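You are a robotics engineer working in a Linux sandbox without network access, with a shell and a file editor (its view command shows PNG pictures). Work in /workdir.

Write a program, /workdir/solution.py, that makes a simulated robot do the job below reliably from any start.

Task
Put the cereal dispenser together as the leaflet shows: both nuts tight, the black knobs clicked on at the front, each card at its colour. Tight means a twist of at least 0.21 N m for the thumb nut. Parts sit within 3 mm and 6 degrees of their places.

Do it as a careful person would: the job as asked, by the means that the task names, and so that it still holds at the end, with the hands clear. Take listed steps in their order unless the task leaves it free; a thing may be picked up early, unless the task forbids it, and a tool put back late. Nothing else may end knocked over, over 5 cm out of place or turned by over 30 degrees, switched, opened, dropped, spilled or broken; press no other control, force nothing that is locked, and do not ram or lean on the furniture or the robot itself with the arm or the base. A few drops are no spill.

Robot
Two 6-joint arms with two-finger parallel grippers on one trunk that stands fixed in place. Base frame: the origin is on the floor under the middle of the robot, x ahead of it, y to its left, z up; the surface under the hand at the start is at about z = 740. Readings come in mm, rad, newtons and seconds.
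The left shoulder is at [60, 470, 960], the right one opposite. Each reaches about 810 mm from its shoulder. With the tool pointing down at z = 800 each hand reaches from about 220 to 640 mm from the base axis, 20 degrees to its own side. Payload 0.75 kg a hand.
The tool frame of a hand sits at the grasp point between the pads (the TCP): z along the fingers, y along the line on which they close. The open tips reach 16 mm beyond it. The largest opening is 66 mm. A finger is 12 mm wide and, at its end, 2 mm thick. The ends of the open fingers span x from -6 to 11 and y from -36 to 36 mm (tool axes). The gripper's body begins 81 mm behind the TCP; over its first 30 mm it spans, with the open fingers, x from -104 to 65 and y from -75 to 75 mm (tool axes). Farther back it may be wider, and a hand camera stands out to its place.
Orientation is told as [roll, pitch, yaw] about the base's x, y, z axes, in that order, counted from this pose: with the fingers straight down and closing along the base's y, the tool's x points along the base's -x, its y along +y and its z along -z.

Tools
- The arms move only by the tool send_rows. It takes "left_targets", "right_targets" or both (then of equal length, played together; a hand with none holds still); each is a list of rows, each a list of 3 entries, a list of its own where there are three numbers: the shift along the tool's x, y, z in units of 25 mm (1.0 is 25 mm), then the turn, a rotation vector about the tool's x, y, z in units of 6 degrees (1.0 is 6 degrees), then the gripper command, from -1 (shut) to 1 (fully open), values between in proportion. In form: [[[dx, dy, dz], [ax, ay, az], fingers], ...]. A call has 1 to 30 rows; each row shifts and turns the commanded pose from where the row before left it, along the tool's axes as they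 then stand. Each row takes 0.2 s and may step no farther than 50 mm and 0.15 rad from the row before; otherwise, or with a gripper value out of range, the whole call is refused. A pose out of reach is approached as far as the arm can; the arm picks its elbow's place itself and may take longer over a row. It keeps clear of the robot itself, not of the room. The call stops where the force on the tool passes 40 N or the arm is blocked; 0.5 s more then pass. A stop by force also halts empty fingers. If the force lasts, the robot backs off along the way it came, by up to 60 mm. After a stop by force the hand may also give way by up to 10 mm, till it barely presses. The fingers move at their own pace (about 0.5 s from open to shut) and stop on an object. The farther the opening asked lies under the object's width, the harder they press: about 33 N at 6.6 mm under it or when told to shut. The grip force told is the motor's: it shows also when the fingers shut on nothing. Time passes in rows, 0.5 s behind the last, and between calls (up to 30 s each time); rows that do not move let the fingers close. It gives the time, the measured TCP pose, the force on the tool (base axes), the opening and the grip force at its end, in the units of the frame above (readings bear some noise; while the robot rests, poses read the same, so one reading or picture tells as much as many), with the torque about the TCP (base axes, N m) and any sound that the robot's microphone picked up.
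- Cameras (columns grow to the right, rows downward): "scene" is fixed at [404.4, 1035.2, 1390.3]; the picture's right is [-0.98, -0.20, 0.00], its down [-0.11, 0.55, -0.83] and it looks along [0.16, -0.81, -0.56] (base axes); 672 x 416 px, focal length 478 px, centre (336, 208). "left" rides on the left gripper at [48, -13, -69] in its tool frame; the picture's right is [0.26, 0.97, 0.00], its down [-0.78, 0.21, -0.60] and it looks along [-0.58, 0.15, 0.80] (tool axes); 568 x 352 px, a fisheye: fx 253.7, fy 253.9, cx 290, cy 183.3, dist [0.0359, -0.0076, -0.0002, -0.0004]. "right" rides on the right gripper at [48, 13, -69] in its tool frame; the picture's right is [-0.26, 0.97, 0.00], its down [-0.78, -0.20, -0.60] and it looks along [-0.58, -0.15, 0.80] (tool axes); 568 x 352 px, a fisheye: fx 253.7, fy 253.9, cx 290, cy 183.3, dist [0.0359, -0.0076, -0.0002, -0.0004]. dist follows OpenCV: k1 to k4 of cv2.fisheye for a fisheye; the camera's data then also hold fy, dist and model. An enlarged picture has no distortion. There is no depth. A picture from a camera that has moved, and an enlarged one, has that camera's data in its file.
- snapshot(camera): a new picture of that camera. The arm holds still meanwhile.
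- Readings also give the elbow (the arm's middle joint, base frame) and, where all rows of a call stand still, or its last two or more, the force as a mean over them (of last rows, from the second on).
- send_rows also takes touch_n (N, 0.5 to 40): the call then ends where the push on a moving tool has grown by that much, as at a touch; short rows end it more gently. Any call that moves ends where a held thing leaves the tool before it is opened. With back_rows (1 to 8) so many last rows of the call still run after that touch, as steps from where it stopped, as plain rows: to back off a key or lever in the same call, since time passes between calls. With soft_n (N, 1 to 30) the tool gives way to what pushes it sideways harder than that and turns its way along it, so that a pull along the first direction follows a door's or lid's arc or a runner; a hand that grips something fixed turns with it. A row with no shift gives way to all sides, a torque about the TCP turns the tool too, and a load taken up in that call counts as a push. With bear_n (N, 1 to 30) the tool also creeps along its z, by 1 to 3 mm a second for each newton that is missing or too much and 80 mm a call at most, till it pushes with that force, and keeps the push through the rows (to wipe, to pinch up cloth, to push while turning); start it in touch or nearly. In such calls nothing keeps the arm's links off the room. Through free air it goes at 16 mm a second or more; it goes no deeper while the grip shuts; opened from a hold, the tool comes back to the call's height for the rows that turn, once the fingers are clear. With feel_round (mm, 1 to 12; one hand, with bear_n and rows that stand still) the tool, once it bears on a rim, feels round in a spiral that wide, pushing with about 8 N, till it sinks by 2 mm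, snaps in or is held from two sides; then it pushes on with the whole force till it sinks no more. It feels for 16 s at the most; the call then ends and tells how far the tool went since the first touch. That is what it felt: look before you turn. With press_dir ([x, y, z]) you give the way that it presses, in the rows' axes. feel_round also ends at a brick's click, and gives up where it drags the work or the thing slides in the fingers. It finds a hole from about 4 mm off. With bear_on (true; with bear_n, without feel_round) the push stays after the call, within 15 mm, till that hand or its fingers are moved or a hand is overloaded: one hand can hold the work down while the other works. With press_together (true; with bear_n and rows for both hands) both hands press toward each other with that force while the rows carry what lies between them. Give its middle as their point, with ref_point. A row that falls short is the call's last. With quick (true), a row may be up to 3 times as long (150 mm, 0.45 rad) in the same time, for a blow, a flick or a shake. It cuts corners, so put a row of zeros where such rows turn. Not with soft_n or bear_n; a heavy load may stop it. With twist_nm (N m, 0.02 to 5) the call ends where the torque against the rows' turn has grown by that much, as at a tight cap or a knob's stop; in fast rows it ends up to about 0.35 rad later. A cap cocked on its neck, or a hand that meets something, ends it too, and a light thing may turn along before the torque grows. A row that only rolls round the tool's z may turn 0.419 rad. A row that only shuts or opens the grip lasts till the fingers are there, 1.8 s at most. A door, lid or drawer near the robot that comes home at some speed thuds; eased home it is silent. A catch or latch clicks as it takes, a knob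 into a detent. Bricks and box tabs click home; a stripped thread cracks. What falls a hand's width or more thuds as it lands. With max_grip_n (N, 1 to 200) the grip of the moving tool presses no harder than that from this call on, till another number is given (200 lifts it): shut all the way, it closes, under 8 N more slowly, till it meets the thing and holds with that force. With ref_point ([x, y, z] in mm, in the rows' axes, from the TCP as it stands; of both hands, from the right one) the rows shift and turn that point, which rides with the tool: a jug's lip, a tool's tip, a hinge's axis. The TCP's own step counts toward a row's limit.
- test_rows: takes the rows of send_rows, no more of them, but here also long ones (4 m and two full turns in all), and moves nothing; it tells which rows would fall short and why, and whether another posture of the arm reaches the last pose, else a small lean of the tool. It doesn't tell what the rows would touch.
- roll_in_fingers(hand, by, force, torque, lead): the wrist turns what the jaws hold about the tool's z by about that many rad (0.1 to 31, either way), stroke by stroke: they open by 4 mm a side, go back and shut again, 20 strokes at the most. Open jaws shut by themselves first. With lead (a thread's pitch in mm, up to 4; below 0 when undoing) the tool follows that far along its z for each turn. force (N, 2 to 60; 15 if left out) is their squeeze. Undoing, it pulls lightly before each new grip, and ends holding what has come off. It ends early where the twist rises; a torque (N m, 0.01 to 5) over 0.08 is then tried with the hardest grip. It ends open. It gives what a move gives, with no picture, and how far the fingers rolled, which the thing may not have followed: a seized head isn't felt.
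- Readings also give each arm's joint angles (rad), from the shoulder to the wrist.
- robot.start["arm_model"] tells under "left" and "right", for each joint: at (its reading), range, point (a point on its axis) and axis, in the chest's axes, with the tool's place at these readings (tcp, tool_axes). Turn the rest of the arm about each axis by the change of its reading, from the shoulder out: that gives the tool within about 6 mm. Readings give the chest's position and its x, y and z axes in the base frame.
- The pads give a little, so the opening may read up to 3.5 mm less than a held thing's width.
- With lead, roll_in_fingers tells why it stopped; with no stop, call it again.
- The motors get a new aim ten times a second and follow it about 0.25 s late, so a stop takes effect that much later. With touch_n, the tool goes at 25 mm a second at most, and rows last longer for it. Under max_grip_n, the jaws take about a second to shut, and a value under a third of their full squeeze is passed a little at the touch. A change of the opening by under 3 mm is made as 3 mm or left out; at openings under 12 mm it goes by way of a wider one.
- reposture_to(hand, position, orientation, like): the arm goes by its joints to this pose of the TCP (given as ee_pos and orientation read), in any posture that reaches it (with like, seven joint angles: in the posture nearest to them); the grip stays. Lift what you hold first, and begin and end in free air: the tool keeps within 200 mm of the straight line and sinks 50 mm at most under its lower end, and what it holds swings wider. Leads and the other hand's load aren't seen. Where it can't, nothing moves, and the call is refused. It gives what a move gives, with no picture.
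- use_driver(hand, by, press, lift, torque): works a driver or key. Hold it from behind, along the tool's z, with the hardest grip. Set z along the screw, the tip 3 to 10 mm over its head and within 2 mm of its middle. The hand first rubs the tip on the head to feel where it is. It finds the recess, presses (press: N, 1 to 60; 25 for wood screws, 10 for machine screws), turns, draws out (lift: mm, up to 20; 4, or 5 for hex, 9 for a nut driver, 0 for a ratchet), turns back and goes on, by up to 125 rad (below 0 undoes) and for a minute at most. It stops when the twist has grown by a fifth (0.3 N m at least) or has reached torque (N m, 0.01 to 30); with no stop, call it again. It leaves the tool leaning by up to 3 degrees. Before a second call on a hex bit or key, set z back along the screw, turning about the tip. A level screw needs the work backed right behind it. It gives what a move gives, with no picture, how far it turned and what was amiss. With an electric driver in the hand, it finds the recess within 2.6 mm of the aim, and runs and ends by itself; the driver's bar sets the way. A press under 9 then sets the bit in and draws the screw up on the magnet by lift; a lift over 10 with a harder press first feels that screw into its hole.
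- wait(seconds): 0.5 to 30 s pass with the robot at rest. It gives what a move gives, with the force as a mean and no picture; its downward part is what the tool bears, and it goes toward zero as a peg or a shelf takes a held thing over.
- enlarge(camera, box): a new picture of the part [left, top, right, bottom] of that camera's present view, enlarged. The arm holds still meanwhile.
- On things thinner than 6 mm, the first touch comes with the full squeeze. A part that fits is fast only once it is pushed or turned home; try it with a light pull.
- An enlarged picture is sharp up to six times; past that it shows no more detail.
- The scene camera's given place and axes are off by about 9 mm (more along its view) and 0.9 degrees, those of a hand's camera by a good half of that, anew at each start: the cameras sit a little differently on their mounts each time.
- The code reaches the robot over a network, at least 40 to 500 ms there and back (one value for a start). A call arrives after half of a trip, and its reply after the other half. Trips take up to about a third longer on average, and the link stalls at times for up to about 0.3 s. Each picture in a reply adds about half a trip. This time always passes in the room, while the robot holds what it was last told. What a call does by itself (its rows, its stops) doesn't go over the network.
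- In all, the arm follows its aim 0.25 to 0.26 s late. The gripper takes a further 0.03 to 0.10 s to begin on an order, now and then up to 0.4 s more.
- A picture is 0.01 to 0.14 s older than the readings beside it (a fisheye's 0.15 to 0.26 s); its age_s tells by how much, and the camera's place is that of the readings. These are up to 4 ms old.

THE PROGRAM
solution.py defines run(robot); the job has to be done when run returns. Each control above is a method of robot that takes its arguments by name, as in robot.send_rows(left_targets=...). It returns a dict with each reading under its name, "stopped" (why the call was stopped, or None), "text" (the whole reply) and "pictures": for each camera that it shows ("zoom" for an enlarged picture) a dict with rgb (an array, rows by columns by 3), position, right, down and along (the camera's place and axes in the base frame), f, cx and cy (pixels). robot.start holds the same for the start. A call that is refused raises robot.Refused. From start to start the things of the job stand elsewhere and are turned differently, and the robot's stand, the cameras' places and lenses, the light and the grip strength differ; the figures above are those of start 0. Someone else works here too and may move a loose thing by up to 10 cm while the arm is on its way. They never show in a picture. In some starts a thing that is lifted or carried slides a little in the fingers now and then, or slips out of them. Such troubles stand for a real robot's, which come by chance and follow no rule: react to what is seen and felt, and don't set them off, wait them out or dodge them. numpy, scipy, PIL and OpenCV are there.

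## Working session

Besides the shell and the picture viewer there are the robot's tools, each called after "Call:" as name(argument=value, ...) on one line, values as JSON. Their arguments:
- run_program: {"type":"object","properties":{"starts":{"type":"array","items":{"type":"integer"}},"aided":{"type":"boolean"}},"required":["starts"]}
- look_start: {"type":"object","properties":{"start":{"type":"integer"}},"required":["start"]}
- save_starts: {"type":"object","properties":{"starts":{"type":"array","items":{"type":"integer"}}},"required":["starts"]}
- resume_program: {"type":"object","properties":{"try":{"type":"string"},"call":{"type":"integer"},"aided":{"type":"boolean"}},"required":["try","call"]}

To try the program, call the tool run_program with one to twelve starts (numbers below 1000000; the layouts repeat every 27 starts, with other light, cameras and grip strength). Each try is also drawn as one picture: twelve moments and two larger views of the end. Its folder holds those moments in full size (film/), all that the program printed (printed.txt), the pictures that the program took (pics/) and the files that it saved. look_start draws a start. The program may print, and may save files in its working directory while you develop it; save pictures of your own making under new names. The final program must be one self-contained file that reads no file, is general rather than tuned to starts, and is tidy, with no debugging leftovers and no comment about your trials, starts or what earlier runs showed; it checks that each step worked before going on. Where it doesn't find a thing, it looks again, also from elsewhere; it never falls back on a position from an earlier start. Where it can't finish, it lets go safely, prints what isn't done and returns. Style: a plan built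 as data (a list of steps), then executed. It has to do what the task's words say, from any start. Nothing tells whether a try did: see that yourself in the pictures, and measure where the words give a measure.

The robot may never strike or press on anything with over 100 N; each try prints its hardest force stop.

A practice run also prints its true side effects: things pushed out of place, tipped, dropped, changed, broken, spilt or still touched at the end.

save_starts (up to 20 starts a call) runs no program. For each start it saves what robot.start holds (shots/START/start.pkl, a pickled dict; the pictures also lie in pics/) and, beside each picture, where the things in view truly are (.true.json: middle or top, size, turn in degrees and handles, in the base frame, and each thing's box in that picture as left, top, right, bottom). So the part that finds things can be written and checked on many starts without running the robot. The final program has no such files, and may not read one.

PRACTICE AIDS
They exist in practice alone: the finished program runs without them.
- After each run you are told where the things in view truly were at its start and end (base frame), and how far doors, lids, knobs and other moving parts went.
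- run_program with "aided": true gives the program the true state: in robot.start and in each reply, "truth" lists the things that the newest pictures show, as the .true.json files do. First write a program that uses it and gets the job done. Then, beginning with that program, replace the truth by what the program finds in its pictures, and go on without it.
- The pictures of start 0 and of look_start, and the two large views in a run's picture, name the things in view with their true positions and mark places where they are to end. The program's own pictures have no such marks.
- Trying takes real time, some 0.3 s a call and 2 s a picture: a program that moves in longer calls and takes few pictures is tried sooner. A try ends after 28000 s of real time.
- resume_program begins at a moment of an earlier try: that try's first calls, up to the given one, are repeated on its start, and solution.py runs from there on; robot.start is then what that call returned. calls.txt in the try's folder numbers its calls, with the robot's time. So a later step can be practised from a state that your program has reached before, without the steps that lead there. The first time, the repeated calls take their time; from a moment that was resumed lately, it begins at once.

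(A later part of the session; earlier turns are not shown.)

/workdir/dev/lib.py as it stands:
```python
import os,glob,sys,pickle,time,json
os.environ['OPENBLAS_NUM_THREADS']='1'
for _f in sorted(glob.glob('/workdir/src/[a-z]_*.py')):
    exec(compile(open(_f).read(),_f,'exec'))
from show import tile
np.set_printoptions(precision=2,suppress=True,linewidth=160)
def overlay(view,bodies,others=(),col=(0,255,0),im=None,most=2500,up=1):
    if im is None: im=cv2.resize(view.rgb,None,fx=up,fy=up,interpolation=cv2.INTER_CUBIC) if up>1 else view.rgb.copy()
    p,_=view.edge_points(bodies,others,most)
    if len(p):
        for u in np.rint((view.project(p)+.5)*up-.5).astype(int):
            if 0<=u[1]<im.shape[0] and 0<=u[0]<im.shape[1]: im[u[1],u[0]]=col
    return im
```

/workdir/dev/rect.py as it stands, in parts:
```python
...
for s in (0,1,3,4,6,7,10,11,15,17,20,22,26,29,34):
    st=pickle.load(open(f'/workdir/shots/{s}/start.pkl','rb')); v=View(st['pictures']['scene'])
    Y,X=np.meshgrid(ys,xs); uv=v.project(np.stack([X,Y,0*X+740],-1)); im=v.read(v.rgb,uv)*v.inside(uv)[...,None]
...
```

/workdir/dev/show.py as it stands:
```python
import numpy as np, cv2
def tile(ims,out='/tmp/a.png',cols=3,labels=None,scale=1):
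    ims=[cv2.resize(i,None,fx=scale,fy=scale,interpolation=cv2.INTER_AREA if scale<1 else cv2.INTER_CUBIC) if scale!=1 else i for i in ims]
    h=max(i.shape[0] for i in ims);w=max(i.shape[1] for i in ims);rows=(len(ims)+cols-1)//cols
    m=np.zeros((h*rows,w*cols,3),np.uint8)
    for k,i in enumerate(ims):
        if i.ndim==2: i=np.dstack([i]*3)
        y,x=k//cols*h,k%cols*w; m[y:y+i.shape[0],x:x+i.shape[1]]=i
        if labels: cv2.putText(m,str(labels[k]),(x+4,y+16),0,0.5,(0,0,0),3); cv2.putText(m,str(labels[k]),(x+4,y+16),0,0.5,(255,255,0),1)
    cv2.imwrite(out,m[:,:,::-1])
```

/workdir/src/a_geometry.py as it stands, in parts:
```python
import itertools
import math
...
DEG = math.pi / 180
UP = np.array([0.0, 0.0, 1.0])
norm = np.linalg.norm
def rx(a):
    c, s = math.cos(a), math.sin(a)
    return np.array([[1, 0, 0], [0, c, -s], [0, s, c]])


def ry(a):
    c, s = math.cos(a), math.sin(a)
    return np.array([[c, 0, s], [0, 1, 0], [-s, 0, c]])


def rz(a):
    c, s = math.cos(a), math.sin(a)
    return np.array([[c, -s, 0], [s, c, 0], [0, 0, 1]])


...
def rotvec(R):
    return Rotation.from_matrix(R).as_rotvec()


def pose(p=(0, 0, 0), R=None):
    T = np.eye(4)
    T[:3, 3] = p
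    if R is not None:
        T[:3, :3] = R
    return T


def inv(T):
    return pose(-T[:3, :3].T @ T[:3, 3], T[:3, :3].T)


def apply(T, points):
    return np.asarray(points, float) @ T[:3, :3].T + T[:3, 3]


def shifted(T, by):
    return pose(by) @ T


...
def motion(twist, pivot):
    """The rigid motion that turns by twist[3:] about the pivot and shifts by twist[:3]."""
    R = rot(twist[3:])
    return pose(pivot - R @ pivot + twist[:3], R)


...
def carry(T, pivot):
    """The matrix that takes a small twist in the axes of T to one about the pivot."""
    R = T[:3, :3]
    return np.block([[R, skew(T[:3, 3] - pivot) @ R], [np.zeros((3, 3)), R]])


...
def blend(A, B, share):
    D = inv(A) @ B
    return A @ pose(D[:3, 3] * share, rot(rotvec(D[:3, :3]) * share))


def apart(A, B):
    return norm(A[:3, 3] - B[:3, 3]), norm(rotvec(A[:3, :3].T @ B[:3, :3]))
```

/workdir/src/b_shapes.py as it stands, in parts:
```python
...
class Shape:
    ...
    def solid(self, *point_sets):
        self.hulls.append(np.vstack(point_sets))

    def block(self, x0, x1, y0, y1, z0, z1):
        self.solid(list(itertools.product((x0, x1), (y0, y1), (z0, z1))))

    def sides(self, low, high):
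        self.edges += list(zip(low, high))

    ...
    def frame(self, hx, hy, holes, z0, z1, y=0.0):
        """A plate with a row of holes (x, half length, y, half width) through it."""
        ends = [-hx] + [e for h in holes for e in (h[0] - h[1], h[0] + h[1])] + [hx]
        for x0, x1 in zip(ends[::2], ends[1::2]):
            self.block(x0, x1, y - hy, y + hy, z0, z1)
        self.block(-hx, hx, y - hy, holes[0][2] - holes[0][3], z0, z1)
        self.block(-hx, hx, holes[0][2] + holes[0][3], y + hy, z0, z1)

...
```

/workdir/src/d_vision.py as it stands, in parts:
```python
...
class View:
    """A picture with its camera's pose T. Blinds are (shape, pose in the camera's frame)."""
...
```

```bash
cd /workdir && cat > src/e_arm.py <<'E'
# ------------------------------------------------------------------------------------------------
# One arm: its kinematics with calibrated errors, its hand's shape, and moves that allow for friction.
# ------------------------------------------------------------------------------------------------

DOWN = np.diag([-1.0, 1.0, -1.0])
UPPER_ARM, FOREARM, WRIST = np.array([59.55, 0.0, 300.0]), 300.0, 199.7
LOWEST = np.array([-2.0, -1.6, 0.5, -2.95, 0.22, -2.95])
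HIGHEST = np.array([2.0, 1.17, 2.95, 2.95, 2.13, 2.95])
WIDE = 66.0
# Standard deviations of the errors in the joints' zeros, the shoulder's pose and the tool's pose.
ARM_DOUBT = np.r_[np.array([1, 1, 1, 3.5, 3.5, 3.5]) * DEG, [2.0] * 3, [0.3 * DEG] * 3, [1.0] * 3, [0.25 * DEG] * 3]


def aimed(yaw, tilt=0.0):
    """The tool's axes: fingers down, then leaning by tilt in the direction yaw, camera trailing."""
    return rz(yaw) @ ry(-tilt) @ DOWN


def finger_point(side, width, x, z, out=0.0):
    return np.array([x, side * (width / 2 + 0.3 + 0.0962 * (16 - z) + out), z])


def finger_shape(width, eye):
    """The straight edges of both fingers that the hand's camera sees, in the tool's frame."""
    s = Shape(clear=True)
    for k in (-1, 1):
        at = functools.partial(finger_point, k, width)
        s.line(at(7.5, 16, 1.4), at(18.3, -39.6, 20.5))
        s.line(at(7.5, 16), at(18.3, -39.6))
        s.sides([at(7.5, 16), at(-2.5, 16), at(1.15, -2), at(1.15, -2)],
                [at(-2.5, 16), at(-27.3, -53.6), at(-17.1, -53.6), at(9.8, -45.6)])
    return s


@functools.lru_cache(None)
def hand_shape(width, sign, whole=True):
    """The solids of the fingers and, if whole, of the hand's body and cameras, in the tool's frame."""
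    s = Shape()
    for k in (-1, 1):
        tip, waist, root = (16, -2.5, 7.5, 1.6), (-40, -22.5, 18.4, 21), (-81, -30, 24, 22)
        for rings in ((tip, waist), (waist, (-50, -26, 27, 22), root)):
            s.solid([finger_point(k, width, x, z, out) for z, *xs, thick in rings for x in xs for out in (0, thick)])
    if whole:
        s.block(-25, 25, -78, 78, -112, -81)
        s.block(-32, 32, -32, 32, -225, -112)
        s.block(-104, -30, -24, 24, -150, -81)
        s.block(34, 66, 13 * sign - 17, 13 * sign + 17, -125, -64)
    return s


def moving(point, axis, pivot):
    """The twist about the pivot for a unit turn about this axis."""
    return np.r_[np.cross(axis, pivot - point), axis]


class Arm:
    def __init__(self, robot, side):
        self.robot, self.side = robot, side
        self.sign = 1 if side == "right" else -1
        self.shoulder = np.array([60.0, -470.0 * self.sign, 960.0])
        self.errors = np.zeros(18)
        self.held = None
        self.read(robot.start)
        self.opening = min(WIDE, self.width)
        self.told_mount = inv(self.reading) @ View(robot.start["pictures"][side]).told
        self.mount = self.told_mount
        self.forget_aim()

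    def read(self, reply):
        roll, pitch, yaw = reply[f"{self.side}_orientation"]
        self.reading = pose(reply[f"{self.side}_ee_pos"], rz(yaw) @ ry(pitch) @ rx(roll) @ DOWN)
        self.q = np.delete(np.array(reply[f"{self.side}_joint angles"], float), 2)
        self.width = reply[f"{self.side}_gripper_width"]
        self.squeeze = reply[f"{self.side}_grasp_force"]
        self.force = np.array(reply[f"{self.side}_ft_force"])
        self.reply = reply
        return reply

    def forget_aim(self):
        """After a call that set the commanded pose by itself, go on from the measured one."""
        self.command, self.aim = self.reading, self.q
        self.way, self.edges = np.zeros(6), np.zeros((2, 6))

    def links(self, q):
        """The frames at the shoulder, elbow, wrist and tool, and the six axes, without errors."""
        turn = rz(self.sign * q[0])
        elbow = self.shoulder + turn @ ry(q[1]) @ UPPER_ARM
        fore = turn @ ry(q[1] + q[2])
        wrist = elbow + fore[:, 2] * FOREARM
        rolled = fore @ rz(self.sign * q[3])
        R = rolled @ ry(q[4]) @ rz(self.sign * q[5])
        axes = [self.sign * UP, turn[:, 1], turn[:, 1], self.sign * fore[:, 2], rolled[:, 1], self.sign * R[:, 2]]
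        return pose(wrist + R[:, 2] * WRIST, R), [self.shoulder, self.shoulder, elbow, wrist, wrist, wrist], axes

    def ends(self):
        """The errors of the shoulder's and the tool's pose as rigid motions."""
        return motion(self.errors[6:12], self.shoulder), motion(self.errors[12:], np.zeros(3))

    def tool(self, q=None):
        """Where the tool truly is at these joint readings."""
        base, tip = self.ends()
        return base @ self.links((self.q if q is None else q) + self.errors[:6])[0] @ tip

    def slopes(self, q, pivot):
        """How the tool moves about the pivot with each of the 18 errors; the first six are the joints."""
        T, points, axes = self.links(q + self.errors[:6])
        joints = np.vstack([np.cross(axes, pivot - np.array(points)).T, np.array(axes).T])
        return np.hstack([joints, carry(pose(self.shoulder), pivot), carry(T, pivot)])

    def solve(self, T):
        """The joint readings at which the tool truly is at T, or None."""
        base, tip = self.ends()
        T = inv(base) @ T @ inv(tip)
        x, y, z = T[:3, 3] - T[:3, 2] * WRIST - self.shoulder
        upper, crook = norm(UPPER_ARM), math.atan2(UPPER_ARM[0], UPPER_ARM[2])
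        c = (x * x + y * y + z * z - upper ** 2 - FOREARM ** 2) / (2 * upper * FOREARM)
        if abs(c) >= 1:
            return None
        bend, turn = math.acos(c), math.atan2(y, x)
        lean = math.atan2(math.hypot(x, y), z) - math.atan2(FOREARM * math.sin(bend), upper + FOREARM * c)
        M = (rz(turn) @ ry(lean + bend)).T @ T[:3, :3]
        q = np.array([self.sign * turn, lean - crook, bend + crook, self.sign * math.atan2(M[1, 2], M[0, 2]),
                      math.acos(min(1, max(-1, M[2, 2]))), self.sign * math.atan2(M[2, 1], -M[2, 0])])
        q -= self.errors[:6]
        return q if np.all(q >= LOWEST) and np.all(q <= HIGHEST) else None

    def line(self, q, T, step=12.0):
        """Joint readings along the straight line from the tool's pose at q to T, or None."""
        start = self.tool(q)
        length, turn = apart(start, T)
        count = max(1, math.ceil(max(length, 120 * turn) / step))
        path = [q] + [self.solve(blend(start, T, k / count)) for k in range(1, count + 1)]
        if any(p is None for p in path) or np.abs(np.diff(path, axis=0)).max() > 0.6:
            return None
        return path[1:]

    def lead(self, q, way):
        """How far each joint's command has to lead it while it moves that way."""
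        out = norm((self.links(q)[1][3] - self.shoulder)[:2])
        band = np.array([0.003, 0.004 + 3.4e-5 * out, 0.009, 0.004, 0.005, 0.003])
        learnt = np.where(way > 0, self.edges[1], np.where(way < 0, self.edges[0], self.edges.mean(0)))
        return np.array([0, -5.3e-5 * out, -0.004, 0, 0, 0]) + way * band + learnt

    def rows(self, aims, opening):
        """Rows that take the commanded pose through these joint aims."""
        rows = []
        for aim in aims:
            start, end = self.command, self.links(aim)[0]
            length, turn = apart(start, end)
            count = max(1, math.ceil(max(length / 49, turn / 0.148)))
            for k in range(1, count + 1):
                T = blend(start, end, k / count)
                D = inv(self.command) @ T
                rows.append([list(D[:3, 3] / 25), list(rotvec(D[:3, :3]) / (6 * DEG)), opening / 33 - 1])
                self.command = T
        self.aim, self.opening = aims[-1], opening
        return rows

    def send(self, rows, **options):
        for first in range(0, len(rows), 30):
            reply = self.read(self.robot.send_rows(**{f"{self.side}_targets": rows[first:first + 30]}, **options))
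            if reply["stopped"]:
                self.forget_aim()
                return reply["stopped"]
        return None

    def paced(self, path, speed):
        """The path in rows of 0.2 s at this speed (mm/s), with a gentle start and end."""
        path = np.array([self.q] + list(path))
        fine = np.vstack([np.linspace(a, b, 2 + int(np.abs(b - a).max() / 0.05))[1:] for a, b in zip(path, path[1:])])
        fine = np.vstack([path[:1], fine])
        poses = [self.links(q)[0] for q in fine]
        steps = [max(length, 330 * turn) + 1e-9 for length, turn in map(apart, poses, poses[1:])]
        along = np.r_[0, np.cumsum(np.maximum(steps, 220 * np.abs(np.diff(fine, axis=0)).max(1)))]
        marks, left, step = [], along[-1], min(3.0, speed / 5)
        while left > 0:
            marks.append(left)
            left -= min(step, max(12.0, left / 2))
            step = min(2.2 * step, speed / 5)
        return [np.array([np.interp(m, along, joint) for joint in fine.T]) for m in marks[::-1]]

    def follow(self, path, speed=220.0, opening=None, learn=True, **options):
        """Move through these joint readings. Tells why the robot stopped short, or None."""
        start, last, aims = self.q, self.q.copy(), []
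        for q in self.paced(path, speed):
            moves = np.abs(q - last) > 0.0009
            self.way = np.where(moves, np.sign(q - last), self.way)
            last = np.where(moves, q, last)
            aims.append(q + self.lead(q, self.way))
        stopped = self.send(self.rows(aims, self.opening if opening is None else opening), **options)
        if learn and not stopped:
            miss = np.clip(path[-1] - self.q, -0.02, 0.02)
            far = np.abs(self.q - start).max() > 0.12
            for row, way in enumerate((-1, 1)):
                self.edges[row] += miss * np.where(self.way == way, 0.75, 0.6 if far else 0.2)
        return stopped

    def settle(self, T, tolerance=1.0, point=(0, 0, 16), tries=5):
        """Correct the last move till the point (tool axes) is where it would be with the tool at T."""
        q = self.solve(T)
        for left in range(tries, -1, -1):
            now = self.tool()
            miss = apply(now, point) - apply(T, point)
            miss = max(norm(miss[:2]), abs(miss[2]) / 2.5, 60 * apart(now, T)[1])
            if miss < tolerance or not left or q is None or self.follow([q], 60):
                return miss

    def grip(self, opening, **options):
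        self.send(self.rows([self.aim], opening), **options)
        return self.width

    def rest(self, seconds=0.5):
        return self.read(self.robot.wait(seconds=seconds))

    def restate(self):
        """Tell the robot anew where the hand, free in the air, is to be, so that the command is known."""
        R = self.reading[:3, :3] @ DOWN
        angles = list(Rotation.from_matrix(R).as_euler("xyz"))
        self.read(self.robot.reposture_to(hand=self.side, position=list(self.reading[:3, 3]), orientation=angles,
                                          like=list(np.insert(self.q, 2, 0.0))))
E
python - <<'E'
import re
p='/workdir/src/e_arm.py'; s=open(p).read()
s=s.replace('''        R = self.reading[:3, :3] @ DOWN
        angles = list(Rotation.from_matrix(R).as_euler("xyz"))
        self.read(self.robot.reposture_to(hand=self.side, position=list(self.reading[:3, 3]), orientation=angles,
                                          like=list(np.insert(self.q, 2, 0.0))))
''','''        self.forget_aim()
        angles = list(Rotation.from_matrix(self.reading[:3, :3] @ DOWN).as_euler("xyz"))
        self.read(self.robot.reposture_to(hand=self.side, position=list(self.reading[:3, 3]), orientation=angles,
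                                          like=list(np.insert(self.q, 2, 0.0))))
''')
s=s.replace('''def moving(point, axis, pivot):
    """The twist about the pivot for a unit turn about this axis."""
    return np.r_[np.cross(axis, pivot - point), axis]


''','')
open(p,'w').write(s)
p='/workdir/src/a_geometry.py'; s=open(p).read(); s=s.replace('import itertools','import functools\nimport itertools'); open(p,'w').write(s)
E
cat > solution.py <<'E'
import sys; sys.path.insert(0,'/workdir/dev')
from lib import *
def run(robot):
    f=open('log.txt','w'); P=lambda *a:print(*a,file=f,flush=True)
    L,a=Arm(robot,'left'),Arm(robot,'right')
    for x in(L,a): x.restate()
    L.follow([L.solve(pose([300,470,1050],aimed(0)))])
    rng=np.random.default_rng(0)
    err=lambda T:(np.r_[(a.tool()-T)[:3,3],rotvec(a.tool()[:3,:3]@T[:3,:3].T)/DEG]).round(2)
    for p,yaw,tilt in(([440,-58,940],0,.3),([300,-400,900],1,.1),([420,-20,900],1.5,.3)):
        T=pose(p,aimed(yaw,tilt)); q=a.solve(shifted(T,[0,0,60])); a.follow([q]+a.line(q,T)); P('arrive',err(T),a.reply['time']); a.rest(); P(' rest',err(T))
        for k in range(4): a.follow([a.solve(T)],60); P(' fix',err(T))
        for k in range(2): a.grip(66); P(' zero',err(T))
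        for k in range(3):
            T=shifted(T,np.r_[rng.normal(size=2)*1.5,-2]); a.follow([a.solve(T)],60); P(' step',err(T))
        T=shifted(T,[0,0,-12]); a.follow(a.line(a.q,T),25); P(' down',err(T)); P(' edges',a.edges*1000)
    # press on the table
    T=pose([430,-90,900],aimed(0,.1)); tr=robot.start['truth']
    best=max(((min(norm(np.array(t['centre'][:2])-[x,y])-max(t['size'][:2])/2 for t in tr),x,y) for x in range(380,520,10) for y in range(-500,-200,10)))
    P(best); x,y=best[1:]
    T=pose([x,y,900],aimed(0,0)); a.follow([a.solve(T)],opening=0); T=pose([x,y,785],aimed(0,0)); a.follow(a.line(a.q,T)); a.settle(T)
    for z in range(780,735,-3):
        T=pose([x,y,z],aimed(0,0)); s=a.follow([a.solve(T)],30,learn=False); P('press',z,a.tool()[:3,3].round(1),a.force,s)
        if s or a.force[2]>25: break
    for tn in(2,4,8):
        T=pose([x,y,785],aimed(0,0)); a.follow(a.line(a.q,T)); P('up',err(T),a.edges*1000); a.settle(T)
        s=a.follow(a.line(a.q,pose([x,y,735],aimed(0,0))),20,touch_n=tn); P('touch',tn,s,a.tool()[:3,3].round(1),a.force,a.reply['time']); a.rest(1); P(' rest',a.tool()[:3,3].round(1),a.force)
        a.grip(0); P(' zero',a.tool()[:3,3].round(1),a.force)
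    T=pose([x,y,785],aimed(0,0)); a.follow(a.line(a.q,T)); P('up',err(T),a.edges*1000); a.settle(T)
    s=a.send(a.rows([a.aim]*15,0),bear_n=4); P('bear',s,a.tool()[:3,3].round(1),a.force,a.reply['text'][-600:]); a.forget_aim()
    T=pose([x,y,850],aimed(0,0)); a.follow(a.line(a.q,T)); P('up',err(T),a.edges*1000)
E
```

```text
(no output)
```

Call:
run_program(starts=[12,16], aided=true)

```text
start 12: the program ran to its end; ended at 104 s after 84 calls; force stops 0; side effects: none; picture: runs/010_start12/film.png
truly, at the start (base frame, mm): cereal stand middle [478.0, -21.0, 806.0], turned -88.0 degrees; crumb pan middle [281.0, -30.0, 749.0], turned -87.0 degrees; bridge board middle [361.0, -20.0, 746.0], turned -90.0 degrees; cereal chute middle [434.0, 191.0, 782.0], turned -86.0 degrees; paddle wheel middle [301.0, 215.0, 760.0], turned -75.0 degrees; cereal hopper middle [555.0, 230.0, 789.0], turned -115.0 degrees; hopper lid middle [313.0, 354.0, 756.0], turned 156.0 degrees; cereal chute middle [622.0, -3.0, 782.0], turned -59.0 degrees; paddle wheel middle [310.0, -257.0, 760.0], turned -110.0 degrees; cereal hopper middle [664.0, -247.0, 789.0], turned 153.0 degrees; hopper lid middle [627.0, -460.0, 756.0], turned 151.0 degrees; name card middle [344.0, -432.0, 766.0], turned -63.0 degrees; name card middle [387.0, -410.0, 766.0], turned -63.0 degrees; thumb nut middle [276.0, 109.0, 747.0], turned -110.0 degrees; wheel knob middle [440.0, 278.0, 751.0], turned -76.0 degrees; thumb nut middle [266.0, -338.0, 747.0], turned -15.0 degrees
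truly, at the end (base frame, mm): cereal stand middle [478.0, -21.0, 806.0], turned -88.0 degrees; crumb pan middle [281.0, -30.0, 749.0], turned -87.0 degrees; bridge board middle [361.0, -20.0, 746.0], turned -90.0 degrees; cereal chute middle [434.0, 191.0, 782.0], turned -86.0 degrees; paddle wheel middle [301.0, 215.0, 760.0], turned -75.0 degrees; cereal hopper middle [555.0, 230.0, 789.0], turned -115.0 degrees; hopper lid middle [313.0, 354.0, 756.0], turned 156.0 degrees; cereal chute middle [622.0, -3.0, 782.0], turned -59.0 degrees; paddle wheel middle [310.0, -257.0, 760.0], turned -110.0 degrees; cereal hopper middle [664.0, -247.0, 789.0], turned 153.0 degrees; hopper lid middle [627.0, -460.0, 756.0], turned 151.0 degrees; name card middle [344.0, -432.0, 766.0], turned -63.0 degrees; name card middle [387.0, -410.0, 766.0], turned -63.0 degrees; thumb nut middle [276.0, 109.0, 747.0], turned -110.0 degrees; wheel knob middle [440.0, 278.0, 751.0], turned -76.0 degrees; thumb nut middle [266.0, -338.0, 747.0], turned -15.0 degrees

start 16: the program ran to its end; ended at 96 s after 78 calls; force stops 0; side effects: none; picture: runs/010_start16/film.png
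truly, at the start (base frame, mm): cereal stand middle [485.0, 80.0, 806.0], turned -90.0 degrees; crumb pan middle [261.0, 73.0, 749.0], turned -91.0 degrees; bridge board middle [352.0, 75.0, 746.0], turned -94.0 degrees; cereal chute middle [640.0, 101.0, 782.0], turned -136.0 degrees; paddle wheel middle [371.0, 263.0, 760.0], turned -90.0 degrees; cereal hopper middle [540.0, 312.0, 789.0], turned -97.0 degrees; hopper lid middle [487.0, 446.0, 756.0], turned -67.0 degrees; cereal chute middle [640.0, -13.0, 782.0], turned -125.0 degrees; paddle wheel middle [343.0, -134.0, 760.0], turned -92.0 degrees; cereal hopper middle [615.0, -169.0, 789.0], turned 125.0 degrees; hopper lid middle [569.0, -355.0, 756.0], turned -114.0 degrees; name card middle [320.0, -331.0, 766.0], turned -91.0 degrees; name card middle [368.0, -332.0, 766.0], turned -91.0 degrees; thumb nut middle [256.0, 260.0, 747.0], turned -112.0 degrees; wheel knob middle [360.0, 346.0, 751.0], turned 160.0 degrees; thumb nut middle [250.0, -124.0, 747.0], turned -97.0 degrees
truly, at the end (base frame, mm): cereal stand middle [485.0, 80.0, 806.0], turned -90.0 degrees; crumb pan middle [261.0, 73.0, 749.0], turned -91.0 degrees; bridge board middle [352.0, 75.0, 746.0], turned -94.0 degrees; cereal chute middle [640.0, 101.0, 782.0], turned -136.0 degrees; paddle wheel middle [371.0, 263.0, 760.0], turned -90.0 degrees; cereal hopper middle [540.0, 312.0, 789.0], turned -97.0 degrees; hopper lid middle [487.0, 446.0, 756.0], turned -67.0 degrees; cereal chute middle [640.0, -13.0, 782.0], turned -125.0 degrees; paddle wheel middle [343.0, -134.0, 760.0], turned -92.0 degrees; cereal hopper middle [615.0, -169.0, 789.0], turned 125.0 degrees; hopper lid middle [569.0, -355.0, 756.0], turned -114.0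 degrees; name card middle [320.0, -331.0, 766.0], turned -91.0 degrees; name card middle [368.0, -332.0, 766.0], turned -91.0 degrees; thumb nut middle [256.0, 260.0, 747.0], turned -112.0 degrees; wheel knob middle [360.0, 346.0, 751.0], turned 160.0 degrees; thumb nut middle [250.0, -124.0, 747.0], turned -97.0 degrees
```

```bash
cd /workdir && cat runs/010_start12/log.txt; grep -A100 '^(' runs/010_start16/log.txt | head -40
```

```text
arrive [-3.45  0.18 -0.34 -0.13 -0.05  0.13] 8.5
 rest [-3.23  0.51 -0.27 -0.04 -0.12  0.16]
 fix [-0.29 -0.86 -1.02  0.02  0.03  0.11]
 fix [ 0.35 -0.26 -0.1   0.02  0.08 -0.28]
 fix [-0.23  0.49  0.3   0.19  0.26 -0.17]
 fix [-0.82 -0.2   0.86  0.23  0.23 -0.13]
 zero [-1.1  -0.56  0.19  0.14  0.3  -0.13]
 zero [-1.1  -0.56  0.19  0.14  0.3  -0.13]
 step [-0.35 -0.29 -1.14 -0.26 -0.36  0.34]
 step [ 0.92  0.48 -0.58  0.1   0.   -0.06]
 step [ 0.32  0.17  0.26 -0.15  0.11 -0.2 ]
 down [ 0.51  0.54 -1.43 -0.18  0.19  0.52]
 edges [[-1.82  1.67 -9.26  0.43 -0.98 -1.12]
 [-3.2   1.59 -5.48 -4.25  4.92  1.11]]
arrive [ 1.37 -2.29  1.09 -0.22 -0.46  0.04] 22.6
 rest [ 1.09 -2.36  0.34 -0.25 -0.35  0.03]
 fix [-1.12 -1.24 -0.95 -0.13  0.27  0.07]
 fix [ 2.76  1.51  0.56  0.22 -0.32 -0.26]
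 fix [ 1.07  0.02 -0.12 -0.17 -0.12 -0.02]
 fix [-1.43 -0.24 -0.72 -0.16  0.51  0.14]
 zero [-2.55 -1.17 -1.01 -0.11  0.68  0.03]
 zero [-2.55 -1.17 -1.01 -0.11  0.68  0.03]
 step [ 0.28  1.55  2.54  0.21 -0.19 -0.14]
 step [ 0.55  0.55  0.13  0.19 -0.13 -0.22]
 step [ 0.47 -0.19  0.29 -0.18  0.2   0.09]
 down [-0.8   1.06 -0.28 -0.06  0.04  0.29]
 edges [[-0.75 -0.42 -0.85  6.83 -2.79 -5.55]
 [-6.51  1.89 -0.75 -0.07  0.92 -3.08]]
arrive [ 1.61 -0.3  -1.29 -0.25  0.04 -0.06] 37.0
 rest [ 1.61 -0.3  -1.29 -0.25  0.04 -0.06]
 fix [ 1.16 -0.18 -1.52 -0.03 -0.03  0.04]
 fix [-0.62 -1.08  1.55  0.16  0.1  -0.  ]
 fix [-0.79 -0.96  2.13 -0.06  0.34  0.13]
 fix [ 1.31  0.67  0.53  0.26 -0.43 -0.29]
 zero [ 1.18  0.8   0.57  0.3  -0.39 -0.3 ]
 zero [ 1.18  0.8   0.57  0.3  -0.39 -0.3 ]
 step [ 0.45 -1.3  -1.59 -0.3   0.05 -0.09]
 step [ 0.21 -0.26  0.68  0.2   0.07  0.35]
 step [-0.78  1.43  0.6   0.16  0.05 -0.03]
 down [-1.11  0.04 -0.57 -0.01  0.09  0.1 ]
 edges [[ 0.59 -2.25  4.29  5.07 -0.97  2.78]
 [-1.07  1.24 -1.53 -4.04 -7.56 -2.05]]
(np.float64(126.26752496355738), 490, -290)
press 780 [ 491.7 -289.5  780.8] [3.9 0.8 5.5] None
press 777 [ 491.5 -289.6  778. ] [3.9 1.4 4.5] None
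press 774 [ 491.4 -289.6  775.4] [3.  1.  5.3] None
press 771 [ 490.6 -290.   770.7] [3.2 1.3 3.8] None
press 768 [ 489.3 -290.8  767. ] [-12.   -4.9   4.2] None
press 765 [ 489.  -291.   764.2] [-12.1  -5.6   4.3] None
press 762 [ 489.5 -290.8  761.2] [-12.1  -5.    3.9] None
press 759 [ 489.9 -290.7  757.9] [-5.  -1.5  4.5] None
press 756 [ 490.5 -290.5  756. ] [2.2 1.5 4.5] None
press 753 [ 490.8 -290.4  756. ] [-4.7 -2.6 10.5] None
press 750 [ 490.6 -289.8  756. ] [-9.3 -5.8 17.2] None
press 747 [ 490.9 -290.   755.1] [-2.8 -0.6 26.1] None
up [ 0.87 -0.72 -2.84 -0.22 -0.07  0.17] [[ 2.01 -5.47  6.87  1.92 -4.43  7.13]
 [-0.    0.64 -3.23 -4.79 -6.79  3.09]]
touch 2 stopped in row 2 (right hand): the force on the tool changed by as much as was asked; the commanded pose now lies on the row's line, as far along as the tool got [ 487.9 -290.7  781.9] [-5.  -2.1 -2.3] 72.9
 rest [ 487.9 -290.7  781.9] [-4.7 -1.3 -1.8]
 zero [ 487.9 -290.7  781.9] [-4.  -1.4 -1.2]
up [ 6.32  1.9  11.32  0.42 -1.35 -0.01] [[ 0.09 13.26  9.29  2.25 -1.09 -0.31]
 [ 0.09  3.54  2.48  0.6  -4.11 -0.31]]
touch 4 stopped in row 3 (right hand): the force on the tool changed by as much as was asked; the commanded pose now lies on the row's line, as far along as the tool got [ 490.  -289.7  781.7] [-3.5 -1.2 -1.6] 81.8
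 rest [ 490.  -289.7  781.7] [-4.  -1.  -1.6]
 zero [ 490.  -289.7  781.7] [-4.1 -0.6 -1.9]
up [ 3.37  0.32 11.63  0.22 -1.13  0.28] [[ 0.09 15.    0.08  3.75 -1.09  1.83]
 [ 0.09  4.    0.08  1.   -4.11  0.49]]
touch 8 stopped in row 11 (right hand): the force on the tool changed by as much as was asked; the commanded pose now lies on the row's line, as far along as the tool got [ 489.2 -291.4  756.3] [2.3 0.7 3.1] 90.6
 rest [ 486.6 -291.6  756.8] [-8.1 -3.6 -0.1]
 zero [ 486.6 -291.6  756.8] [-0.2 -0.7 -0.5]
up [ 1.22 -0.2   8.37  0.21 -0.14 -0.33] [[  0.49  11.76   3.29  -0.6   -3.29  -0.31]
 [  0.49   3.14   0.88  -0.6  -12.36  -1.17]]
bear None [ 488.8 -289.2  756. ] [ 0.3  0.  13.1] _joint angles: [0.0, -0.394, 0.0, 2.002, -0.002, 1.534, 0.0]
left_elbow: [0.2, 470.0, 1260.0]
right_ee_pos: [489.0, -289.9, 755.8]
right_orientation: [-0.005, 0.004, -0.002]
right_ft_force: [0.3, 0.0, 13.1]
right_mean force: [2.65, 0.63, 6.33]
right_torque: [-0.18, 0.49, -0.01]
right_gripper_width: 0.0
right_grasp_force: 23.6
right_joint angles: [0.4, 0.7, 0.0, 1.58, -0.003, 0.867, 0.403]
right_elbow: [280.1, -377.2, 1151.0]
right joints allow a turn about the tool's z of: [2.618, -3.316]
chest position: [-0.3, -0.1, 960.1]
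chest axes: [[1.0, 0.0, 0.0002], [0.0, 1.0, 0.0], [-0.0002, 0.0, 1.0]]
up [-0.68 -1.14 -3.89  0.13 -0.05  0.23] [[ 1.83 -1.57 -8.28 -1.2   8.84  5.58]
 [ 1.46 -1.26 -6.63 -1.5  11.05  4.46]]
(np.float64(150.86313748420838), 430, -500)
press 780 [ 429.8 -499.5  780.8] [ 3.8 -0.9  4.9] None
press 777 [ 428.  -499.4  775.6] [0.9 0.2 5.2] None
press 774 [ 429.  -499.5  773.9] [3.9 0.1 4.6] None
press 771 [ 428.7 -499.8  771. ] [-10.3   1.8   4.1] None
press 768 [ 429.2 -499.8  768.6] [-10.6   1.3   4.2] None
press 765 [ 429.3 -499.9  765.2] [-11.    0.2   4.3] None
press 762 [ 429.1 -499.8  761.5] [-10.8   0.5   4.5] None
press 759 [ 429.7 -499.9  759.7] [-9.9  0.6  4.9] None
press 756 [ 429.3 -499.8  755.6] [-9.7  1.1  4.2] None
press 753 [ 429.9 -499.9  755.2] [-12.2   0.5   9. ] None
press 750 [ 429.9 -499.9  755.2] [-15.    1.2  16.1] None
press 747 [ 429.6 -499.9  754.5] [-19.5   1.6  24.8] None
press 744 [ 429.6 -499.9  754.5] [-20.2   1.2  29. ] None
up [ 0.64  0.19  0.64  0.16 -0.39 -0.1 ] [[ 2.98 -2.97  2.4  -2.    3.71  2.81]
 [ 0.71 -4.18  2.92 -6.28 -1.4   2.39]]
touch 2 stopped in row 2 (right hand): the force on the tool changed by as much as was asked; the commanded pose now lies on the row's line, as far along as the tool got [ 431.7 -499.9  784.9] [0.8 0.7 0.4] 70.7
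 rest [ 431.7 -499.9  784.9] [0.7 0.8 0.1]
 zero [ 431.7 -499.9  784.9] [-0.1  0.6  0.3]
up [ 0.06 -0.06 -0.1  -0.13 -0.2  -0.04] [[-0.18  0.23 -2.06  2.25  1.03 -0.78]
 [-0.68  0.88 -0.55  0.6   3.88 -2.93]]
touch 4 stopped in row 2 (right hand): the force on the tool changed by as much as was asked; the commanded pose now lies on the row's line, as far along as the tool got [ 433.6 -500.3  786.3] [ 0.7 -0.8 -0.5] 75.3
 rest [ 433.6 -500.3  786.3] [-0.1  0.1 -0.5]
 zero [ 433.6 -500.3  786.3] [ 0.3 -0.6 -0.7]
up [-1.69 -0.08  0.3   0.3   0.4   0.1 ] [[ 2.32  0.23 -0.15 -1.4  -1.57  7.57]
 [ 0.62  0.88 -0.56 -5.25 -5.87  2.02]]
touch 8 stopped in row 11 (right hand): the force on the tool changed by as much as was asked; the commanded pose now lies on the row's line, as far along as the tool got [ 431.9 -500.   754.8] [-3.6  0.1  4.9] 84.9
 rest [ 431.9 -500.   754.8] [-2.8  0.   5.3]
 zero [ 431.9 -500.   754.8] [-3.5 -0.3  5. ]
up [ 3.01  0.1   4.77 -0.08 -1.    0.  ] [[-0.18  9.88 -0.15  0.    1.03 -0.18]
 [-0.68  2.63 -0.15  0.    3.88 -0.68]]
bear None [ 430.6 -499.6  760. ] [-7.5  0.9  6. ] _joint angles: [0.002, -0.396, 0.0, 2.002, 0.003, 1.541, 0.002]
left_elbow: [-1.0, 469.8, 1259.8]
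right_ee_pos: [431.2, -499.9, 760.2]
right_orientation: [-0.002, -0.002, 0.002]
right_ft_force: [-7.5, 0.9, 6.0]
right_mean force: [-9.38, 0.48, 4.23]
right_torque: [0.04, 0.33, 0.08]
right_gripper_width: 0.0
right_grasp_force: 18.7
```

```bash
cd /workdir && cat > solution.py <<'E'
import sys; sys.path.insert(0,'/workdir/dev')
from lib import *
def run(robot):
    f=open('log.txt','w'); P=lambda *a:print(*a,file=f,flush=True)
    L,a=Arm(robot,'left'),Arm(robot,'right')
    for x in(L,a): x.restate()
    L.follow([L.solve(pose([300,470,1050],aimed(0)))])
    T=pose([440,-58,1000],aimed(0,.3)); q=a.solve(shifted(T,[0,0,40])); a.follow([q]+a.line(q,T))
    def rec(tag):
        P(tag,(a.reading-a.command)[:3,3].round(1),(rotvec(a.reading[:3,:3]@a.command[:3,:3].T)*1000).round(0),((a.links.__self__.solve(a.command)-a.q)*1000).round(0),(a.q*1000).astype(int),a.force)
    for step,rows,n in((0.02,1,8),(0.2,1,8),(1,1,8),(0.3,6,6),(3,1,6),(0,3,2)):
        for k in range(n):
            aims=[a.solve(shifted(a.command,[0,0,-step*(i+1)])) for i in range(rows)]
            a.send(a.rows(aims,66)); rec(f'{step}x{rows}')
E
```

```text
(no output)
```

Call:
run_program(starts=[12])

```text
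start 12: the program ran to its end; ended at 47 s after 42 calls; force stops 0; side effects: none; picture: runs/011_start12/film.png
truly, at the start (base frame, mm): cereal stand middle [478.0, -21.0, 806.0], turned -88.0 degrees; crumb pan middle [281.0, -30.0, 749.0], turned -87.0 degrees; bridge board middle [361.0, -20.0, 746.0], turned -90.0 degrees; cereal chute middle [434.0, 191.0, 782.0], turned -86.0 degrees; paddle wheel middle [301.0, 215.0, 760.0], turned -75.0 degrees; cereal hopper middle [555.0, 230.0, 789.0], turned -115.0 degrees; hopper lid middle [313.0, 354.0, 756.0], turned 156.0 degrees; cereal chute middle [622.0, -3.0, 782.0], turned -59.0 degrees; paddle wheel middle [310.0, -257.0, 760.0], turned -110.0 degrees; cereal hopper middle [664.0, -247.0, 789.0], turned 153.0 degrees; hopper lid middle [627.0, -460.0, 756.0], turned 151.0 degrees; name card middle [344.0, -432.0, 766.0], turned -63.0 degrees; name card middle [387.0, -410.0, 766.0], turned -63.0 degrees; thumb nut middle [276.0, 109.0, 747.0], turned -110.0 degrees; wheel knob middle [440.0, 278.0, 751.0], turned -76.0 degrees; thumb nut middle [266.0, -338.0, 747.0], turned -15.0 degrees
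truly, at the end (base frame, mm): cereal stand middle [478.0, -21.0, 806.0], turned -88.0 degrees; crumb pan middle [281.0, -30.0, 749.0], turned -87.0 degrees; bridge board middle [361.0, -20.0, 746.0], turned -90.0 degrees; cereal chute middle [434.0, 191.0, 782.0], turned -86.0 degrees; paddle wheel middle [301.0, 215.0, 760.0], turned -75.0 degrees; cereal hopper middle [555.0, 230.0, 789.0], turned -115.0 degrees; hopper lid middle [313.0, 354.0, 756.0], turned 156.0 degrees; cereal chute middle [622.0, -3.0, 782.0], turned -59.0 degrees; paddle wheel middle [310.0, -257.0, 760.0], turned -110.0 degrees; cereal hopper middle [664.0, -247.0, 789.0], turned 153.0 degrees; hopper lid middle [627.0, -460.0, 756.0], turned 151.0 degrees; name card middle [344.0, -432.0, 766.0], turned -63.0 degrees; name card middle [387.0, -410.0, 766.0], turned -63.0 degrees; thumb nut middle [276.0, 109.0, 747.0], turned -110.0 degrees; wheel knob middle [440.0, 278.0, 751.0], turned -76.0 degrees; thumb nut middle [266.0, -338.0, 747.0], turned -15.0 degrees
```

```bash
cd /workdir && cat runs/011_start12/log.txt
```

```text
0.02x1 [  0.4   0.8 -27.5] [-39.  35.   3.] [  1. -44.  -9.  -5.   1.   6.] [ 911  616  892 -236 1452  911] [16.7 21.3  5.4]
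0.02x1 [  0.4   0.8 -27.5] [-39.  35.   3.] [  1. -44.  -9.  -5.   1.   6.] [ 911  616  892 -236 1452  911] [16.7 21.8  5.3]
0.02x1 [  0.4   0.8 -27.5] [-39.  35.   3.] [  1. -44.  -9.  -5.   1.   6.] [ 911  616  892 -236 1452  911] [16.1 21.   6.2]
0.02x1 [  0.4   0.8 -27.5] [-39.  35.   3.] [  1. -44.  -9.  -5.   1.   6.] [ 911  616  892 -236 1452  911] [17.1 20.3  5.5]
0.02x1 [  0.4   0.8 -27.5] [-39.  35.   3.] [  1. -44.  -9.  -5.   1.   6.] [ 911  616  892 -236 1452  911] [16.4 21.2  4.8]
0.02x1 [  0.4   0.8 -27.4] [-39.  35.   3.] [  1. -44.  -9.  -5.   0.   6.] [ 911  616  892 -236 1452  911] [16.  21.5  5.8]
0.02x1 [  0.4   0.8 -27.4] [-39.  35.   3.] [  1. -44.  -9.  -5.   0.   6.] [ 911  616  892 -236 1452  911] [16.7 22.   6.6]
0.02x1 [  0.4   0.8 -27.4] [-39.  35.   3.] [  1. -44.  -9.  -5.   0.   6.] [ 911  616  892 -236 1452  911] [16.6 21.2  5.4]
0.2x1 [  0.4   0.8 -27.2] [-39.  35.   3.] [  1. -44.  -8.  -5.  -0.   6.] [ 911  616  892 -236 1452  911] [16.1 21.8  5.3]
0.2x1 [  0.4   0.8 -27. ] [-39.  35.   3.] [  1. -44.  -7.  -5.  -1.   6.] [ 911  616  892 -236 1452  911] [17.1 20.9  6.4]
0.2x1 [  0.4   0.8 -26.8] [-39.  35.   3.] [  1. -45.  -6.  -5.  -2.   7.] [ 911  616  892 -236 1452  911] [ 5.7  7.6 -2. ]
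0.2x1 [  0.5   1.  -26.6] [-39.  35.   3.] [  1. -45.  -5.  -5.  -3.   7.] [ 911  616  892 -236 1452  911] [11.6 15.4  3. ]
0.2x1 [  0.5   1.  -26.4] [-39.  35.   3.] [  1. -45.  -4.  -5.  -3.   5.] [ 911  616  892 -236 1452  913] [ 8.8 10.8  1.6]
0.2x1 [  0.8   1.3 -26.1] [-37.  33.   4.] [  1. -45.  -3.  -5.  -1.   5.] [ 911  616  892 -236 1449  913] [13.2 17.6  4.7]
0.2x1 [  0.6   1.3 -26.9] [-37.  35.   3.] [  1. -45.  -4.  -5.  -2.   5.] [ 911  616  894 -236 1449  913] [16.1 20.2  5.4]
0.2x1 [  0.5   1.2 -26.7] [-37.  35.   3.] [  1. -45.  -4.  -5.  -3.   5.] [ 911  616  894 -236 1449  913] [ 7.   7.4 -1. ]
1x1 [  0.6   1.3 -25.7] [-37.  35.   3.] [  1. -46.   1.  -5.  -6.   6.] [ 911  616  894 -236 1449  913] [11.4 16.   4.5]
1x1 [  0.6   1.4 -24.7] [-37.  35.   3.] [  1. -46.   5.  -5.  -8.   7.] [ 911  616  894 -236 1447  913] [12.1 15.7  4. ]
1x1 [  1.2   2.1 -23.6] [-35.  31.   3.] [  1. -47.   9.  -5.  -7.   6.] [ 911  616  894 -236 1443  915] [13.5 17.2  5.4]
1x1 [  1.    1.9 -25.2] [-36.  33.   3.] [  1. -47.   5.  -5.  -6.   6.] [ 911  616  902 -236 1438  916] [15.3 19.5  6.1]
1x1 [  1.    1.9 -24.3] [-36.  33.   3.] [  1. -48.   9.  -6. -10.   7.] [ 911  616  902 -236 1438  916] [15.5 19.5  6.1]
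1x1 [  0.9   1.5 -25.6] [-39.  35.   1.] [  1. -48.   7.  -6.  -8.   8.] [ 911  616  909 -236 1433  916] [15.8 20.8  5.9]
1x1 [  0.7   1.5 -25.8] [-37.  35.   4.] [  1. -49.   5.  -6.  -7.   7.] [ 911  616  915 -236 1428  918] [14.4 19.8  4.2]
1x1 [  0.7   1.5 -26.8] [-39.  35.   5.] [  1. -49.   4.  -6.  -6.   8.] [ 911  616  920 -236 1424  918] [15.6 21.1  5.2]
0.3x6 [  0.5   1.1 -26.9] [-39.  34.   3.] [  1. -50.   2.  -6.  -5.   7.] [ 911  616  929 -236 1417  920] [15.9 21.3  4.4]
0.3x6 [  0.2   1.1 -27. ] [-39.  36.   2.] [  1. -47.  -1.  -5.  -5.   6.] [ 911  613  939 -237 1410  923] [15.9 20.3  4.4]
0.3x6 [  0.1   1.4 -28.3] [-39.  35.   3.] [  1. -48.  -3.  -6.  -1.   5.] [ 911  613  948 -237 1400  925] [16.8 20.6  4. ]
0.3x6 [  0.1   1.5 -26.8] [-37.  35.   2.] [  1. -48.   1.  -6.  -3.   3.] [ 911  613  951 -237 1396  929] [15.3 19.8  4.6]
0.3x6 [ -0.3   1.1 -27.5] [-39.  35.   3.] [  1. -47.  -5.  -6.  -1.   4.] [ 911  611  963 -237 1388  929] [ 6.7  9.5 -0.8]
0.3x6 [ -0.2   1.1 -27.4] [-37.  35.   2.] [  1. -47.  -4.  -5.  -0.   3.] [ 911  611  969 -239 1381  932] [15.2 19.3  3.3]
3x1 [ -0.4   0.9 -28.7] [-39.  35.   1.] [  1. -48.  -5.  -5.   1.   3.] [ 911  611  981 -239 1370  934] [15.2 19.9  4.3]
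3x1 [ -0.4   1.5 -25.7] [-35.  33.   2.] [ -1. -48.   4.  -6.  -6.   3.] [ 913  611  983 -239 1367  937] [14.7 18.6  3.8]
3x1 [ -0.1   1.7 -24.9] [-36.  31.   3.] [ -1. -48.   6.  -4.  -5.   4.] [ 913  611  991 -241 1356  939] [14.5 17.9  3.9]
3x1 [ -0.    2.  -23.8] [-34.  31.   1.] [ -1. -48.  10.  -5.  -8.   4.] [ 913  611  997 -241 1349  941] [13.5 17.1  3.1]
3x1 [ -0.7   1.6 -26.1] [-37.  33.   2.] [ -1. -48.   5.  -5.  -6.   6.] [ 913  611 1012 -241 1337  942] [14.6 18.4  1.8]
3x1 [ -0.4   1.8 -25.1] [-36.  33.   3.] [ -1. -50.   9.  -4.  -8.   4.] [ 913  613 1018 -243 1330  946] [14.7 18.1  3.5]
0x3 [ -0.4   1.8 -25.1] [-36.  33.   3.] [ -1. -50.   9.  -4.  -8.   4.] [ 913  613 1018 -243 1330  946] [14.3 18.   3.4]
0x3 [ -0.4   1.8 -25.1] [-36.  33.   3.] [ -1. -50.   9.  -4.  -8.   4.] [ 913  613 1018 -243 1330  946] [13.8 18.2  2.9]
```

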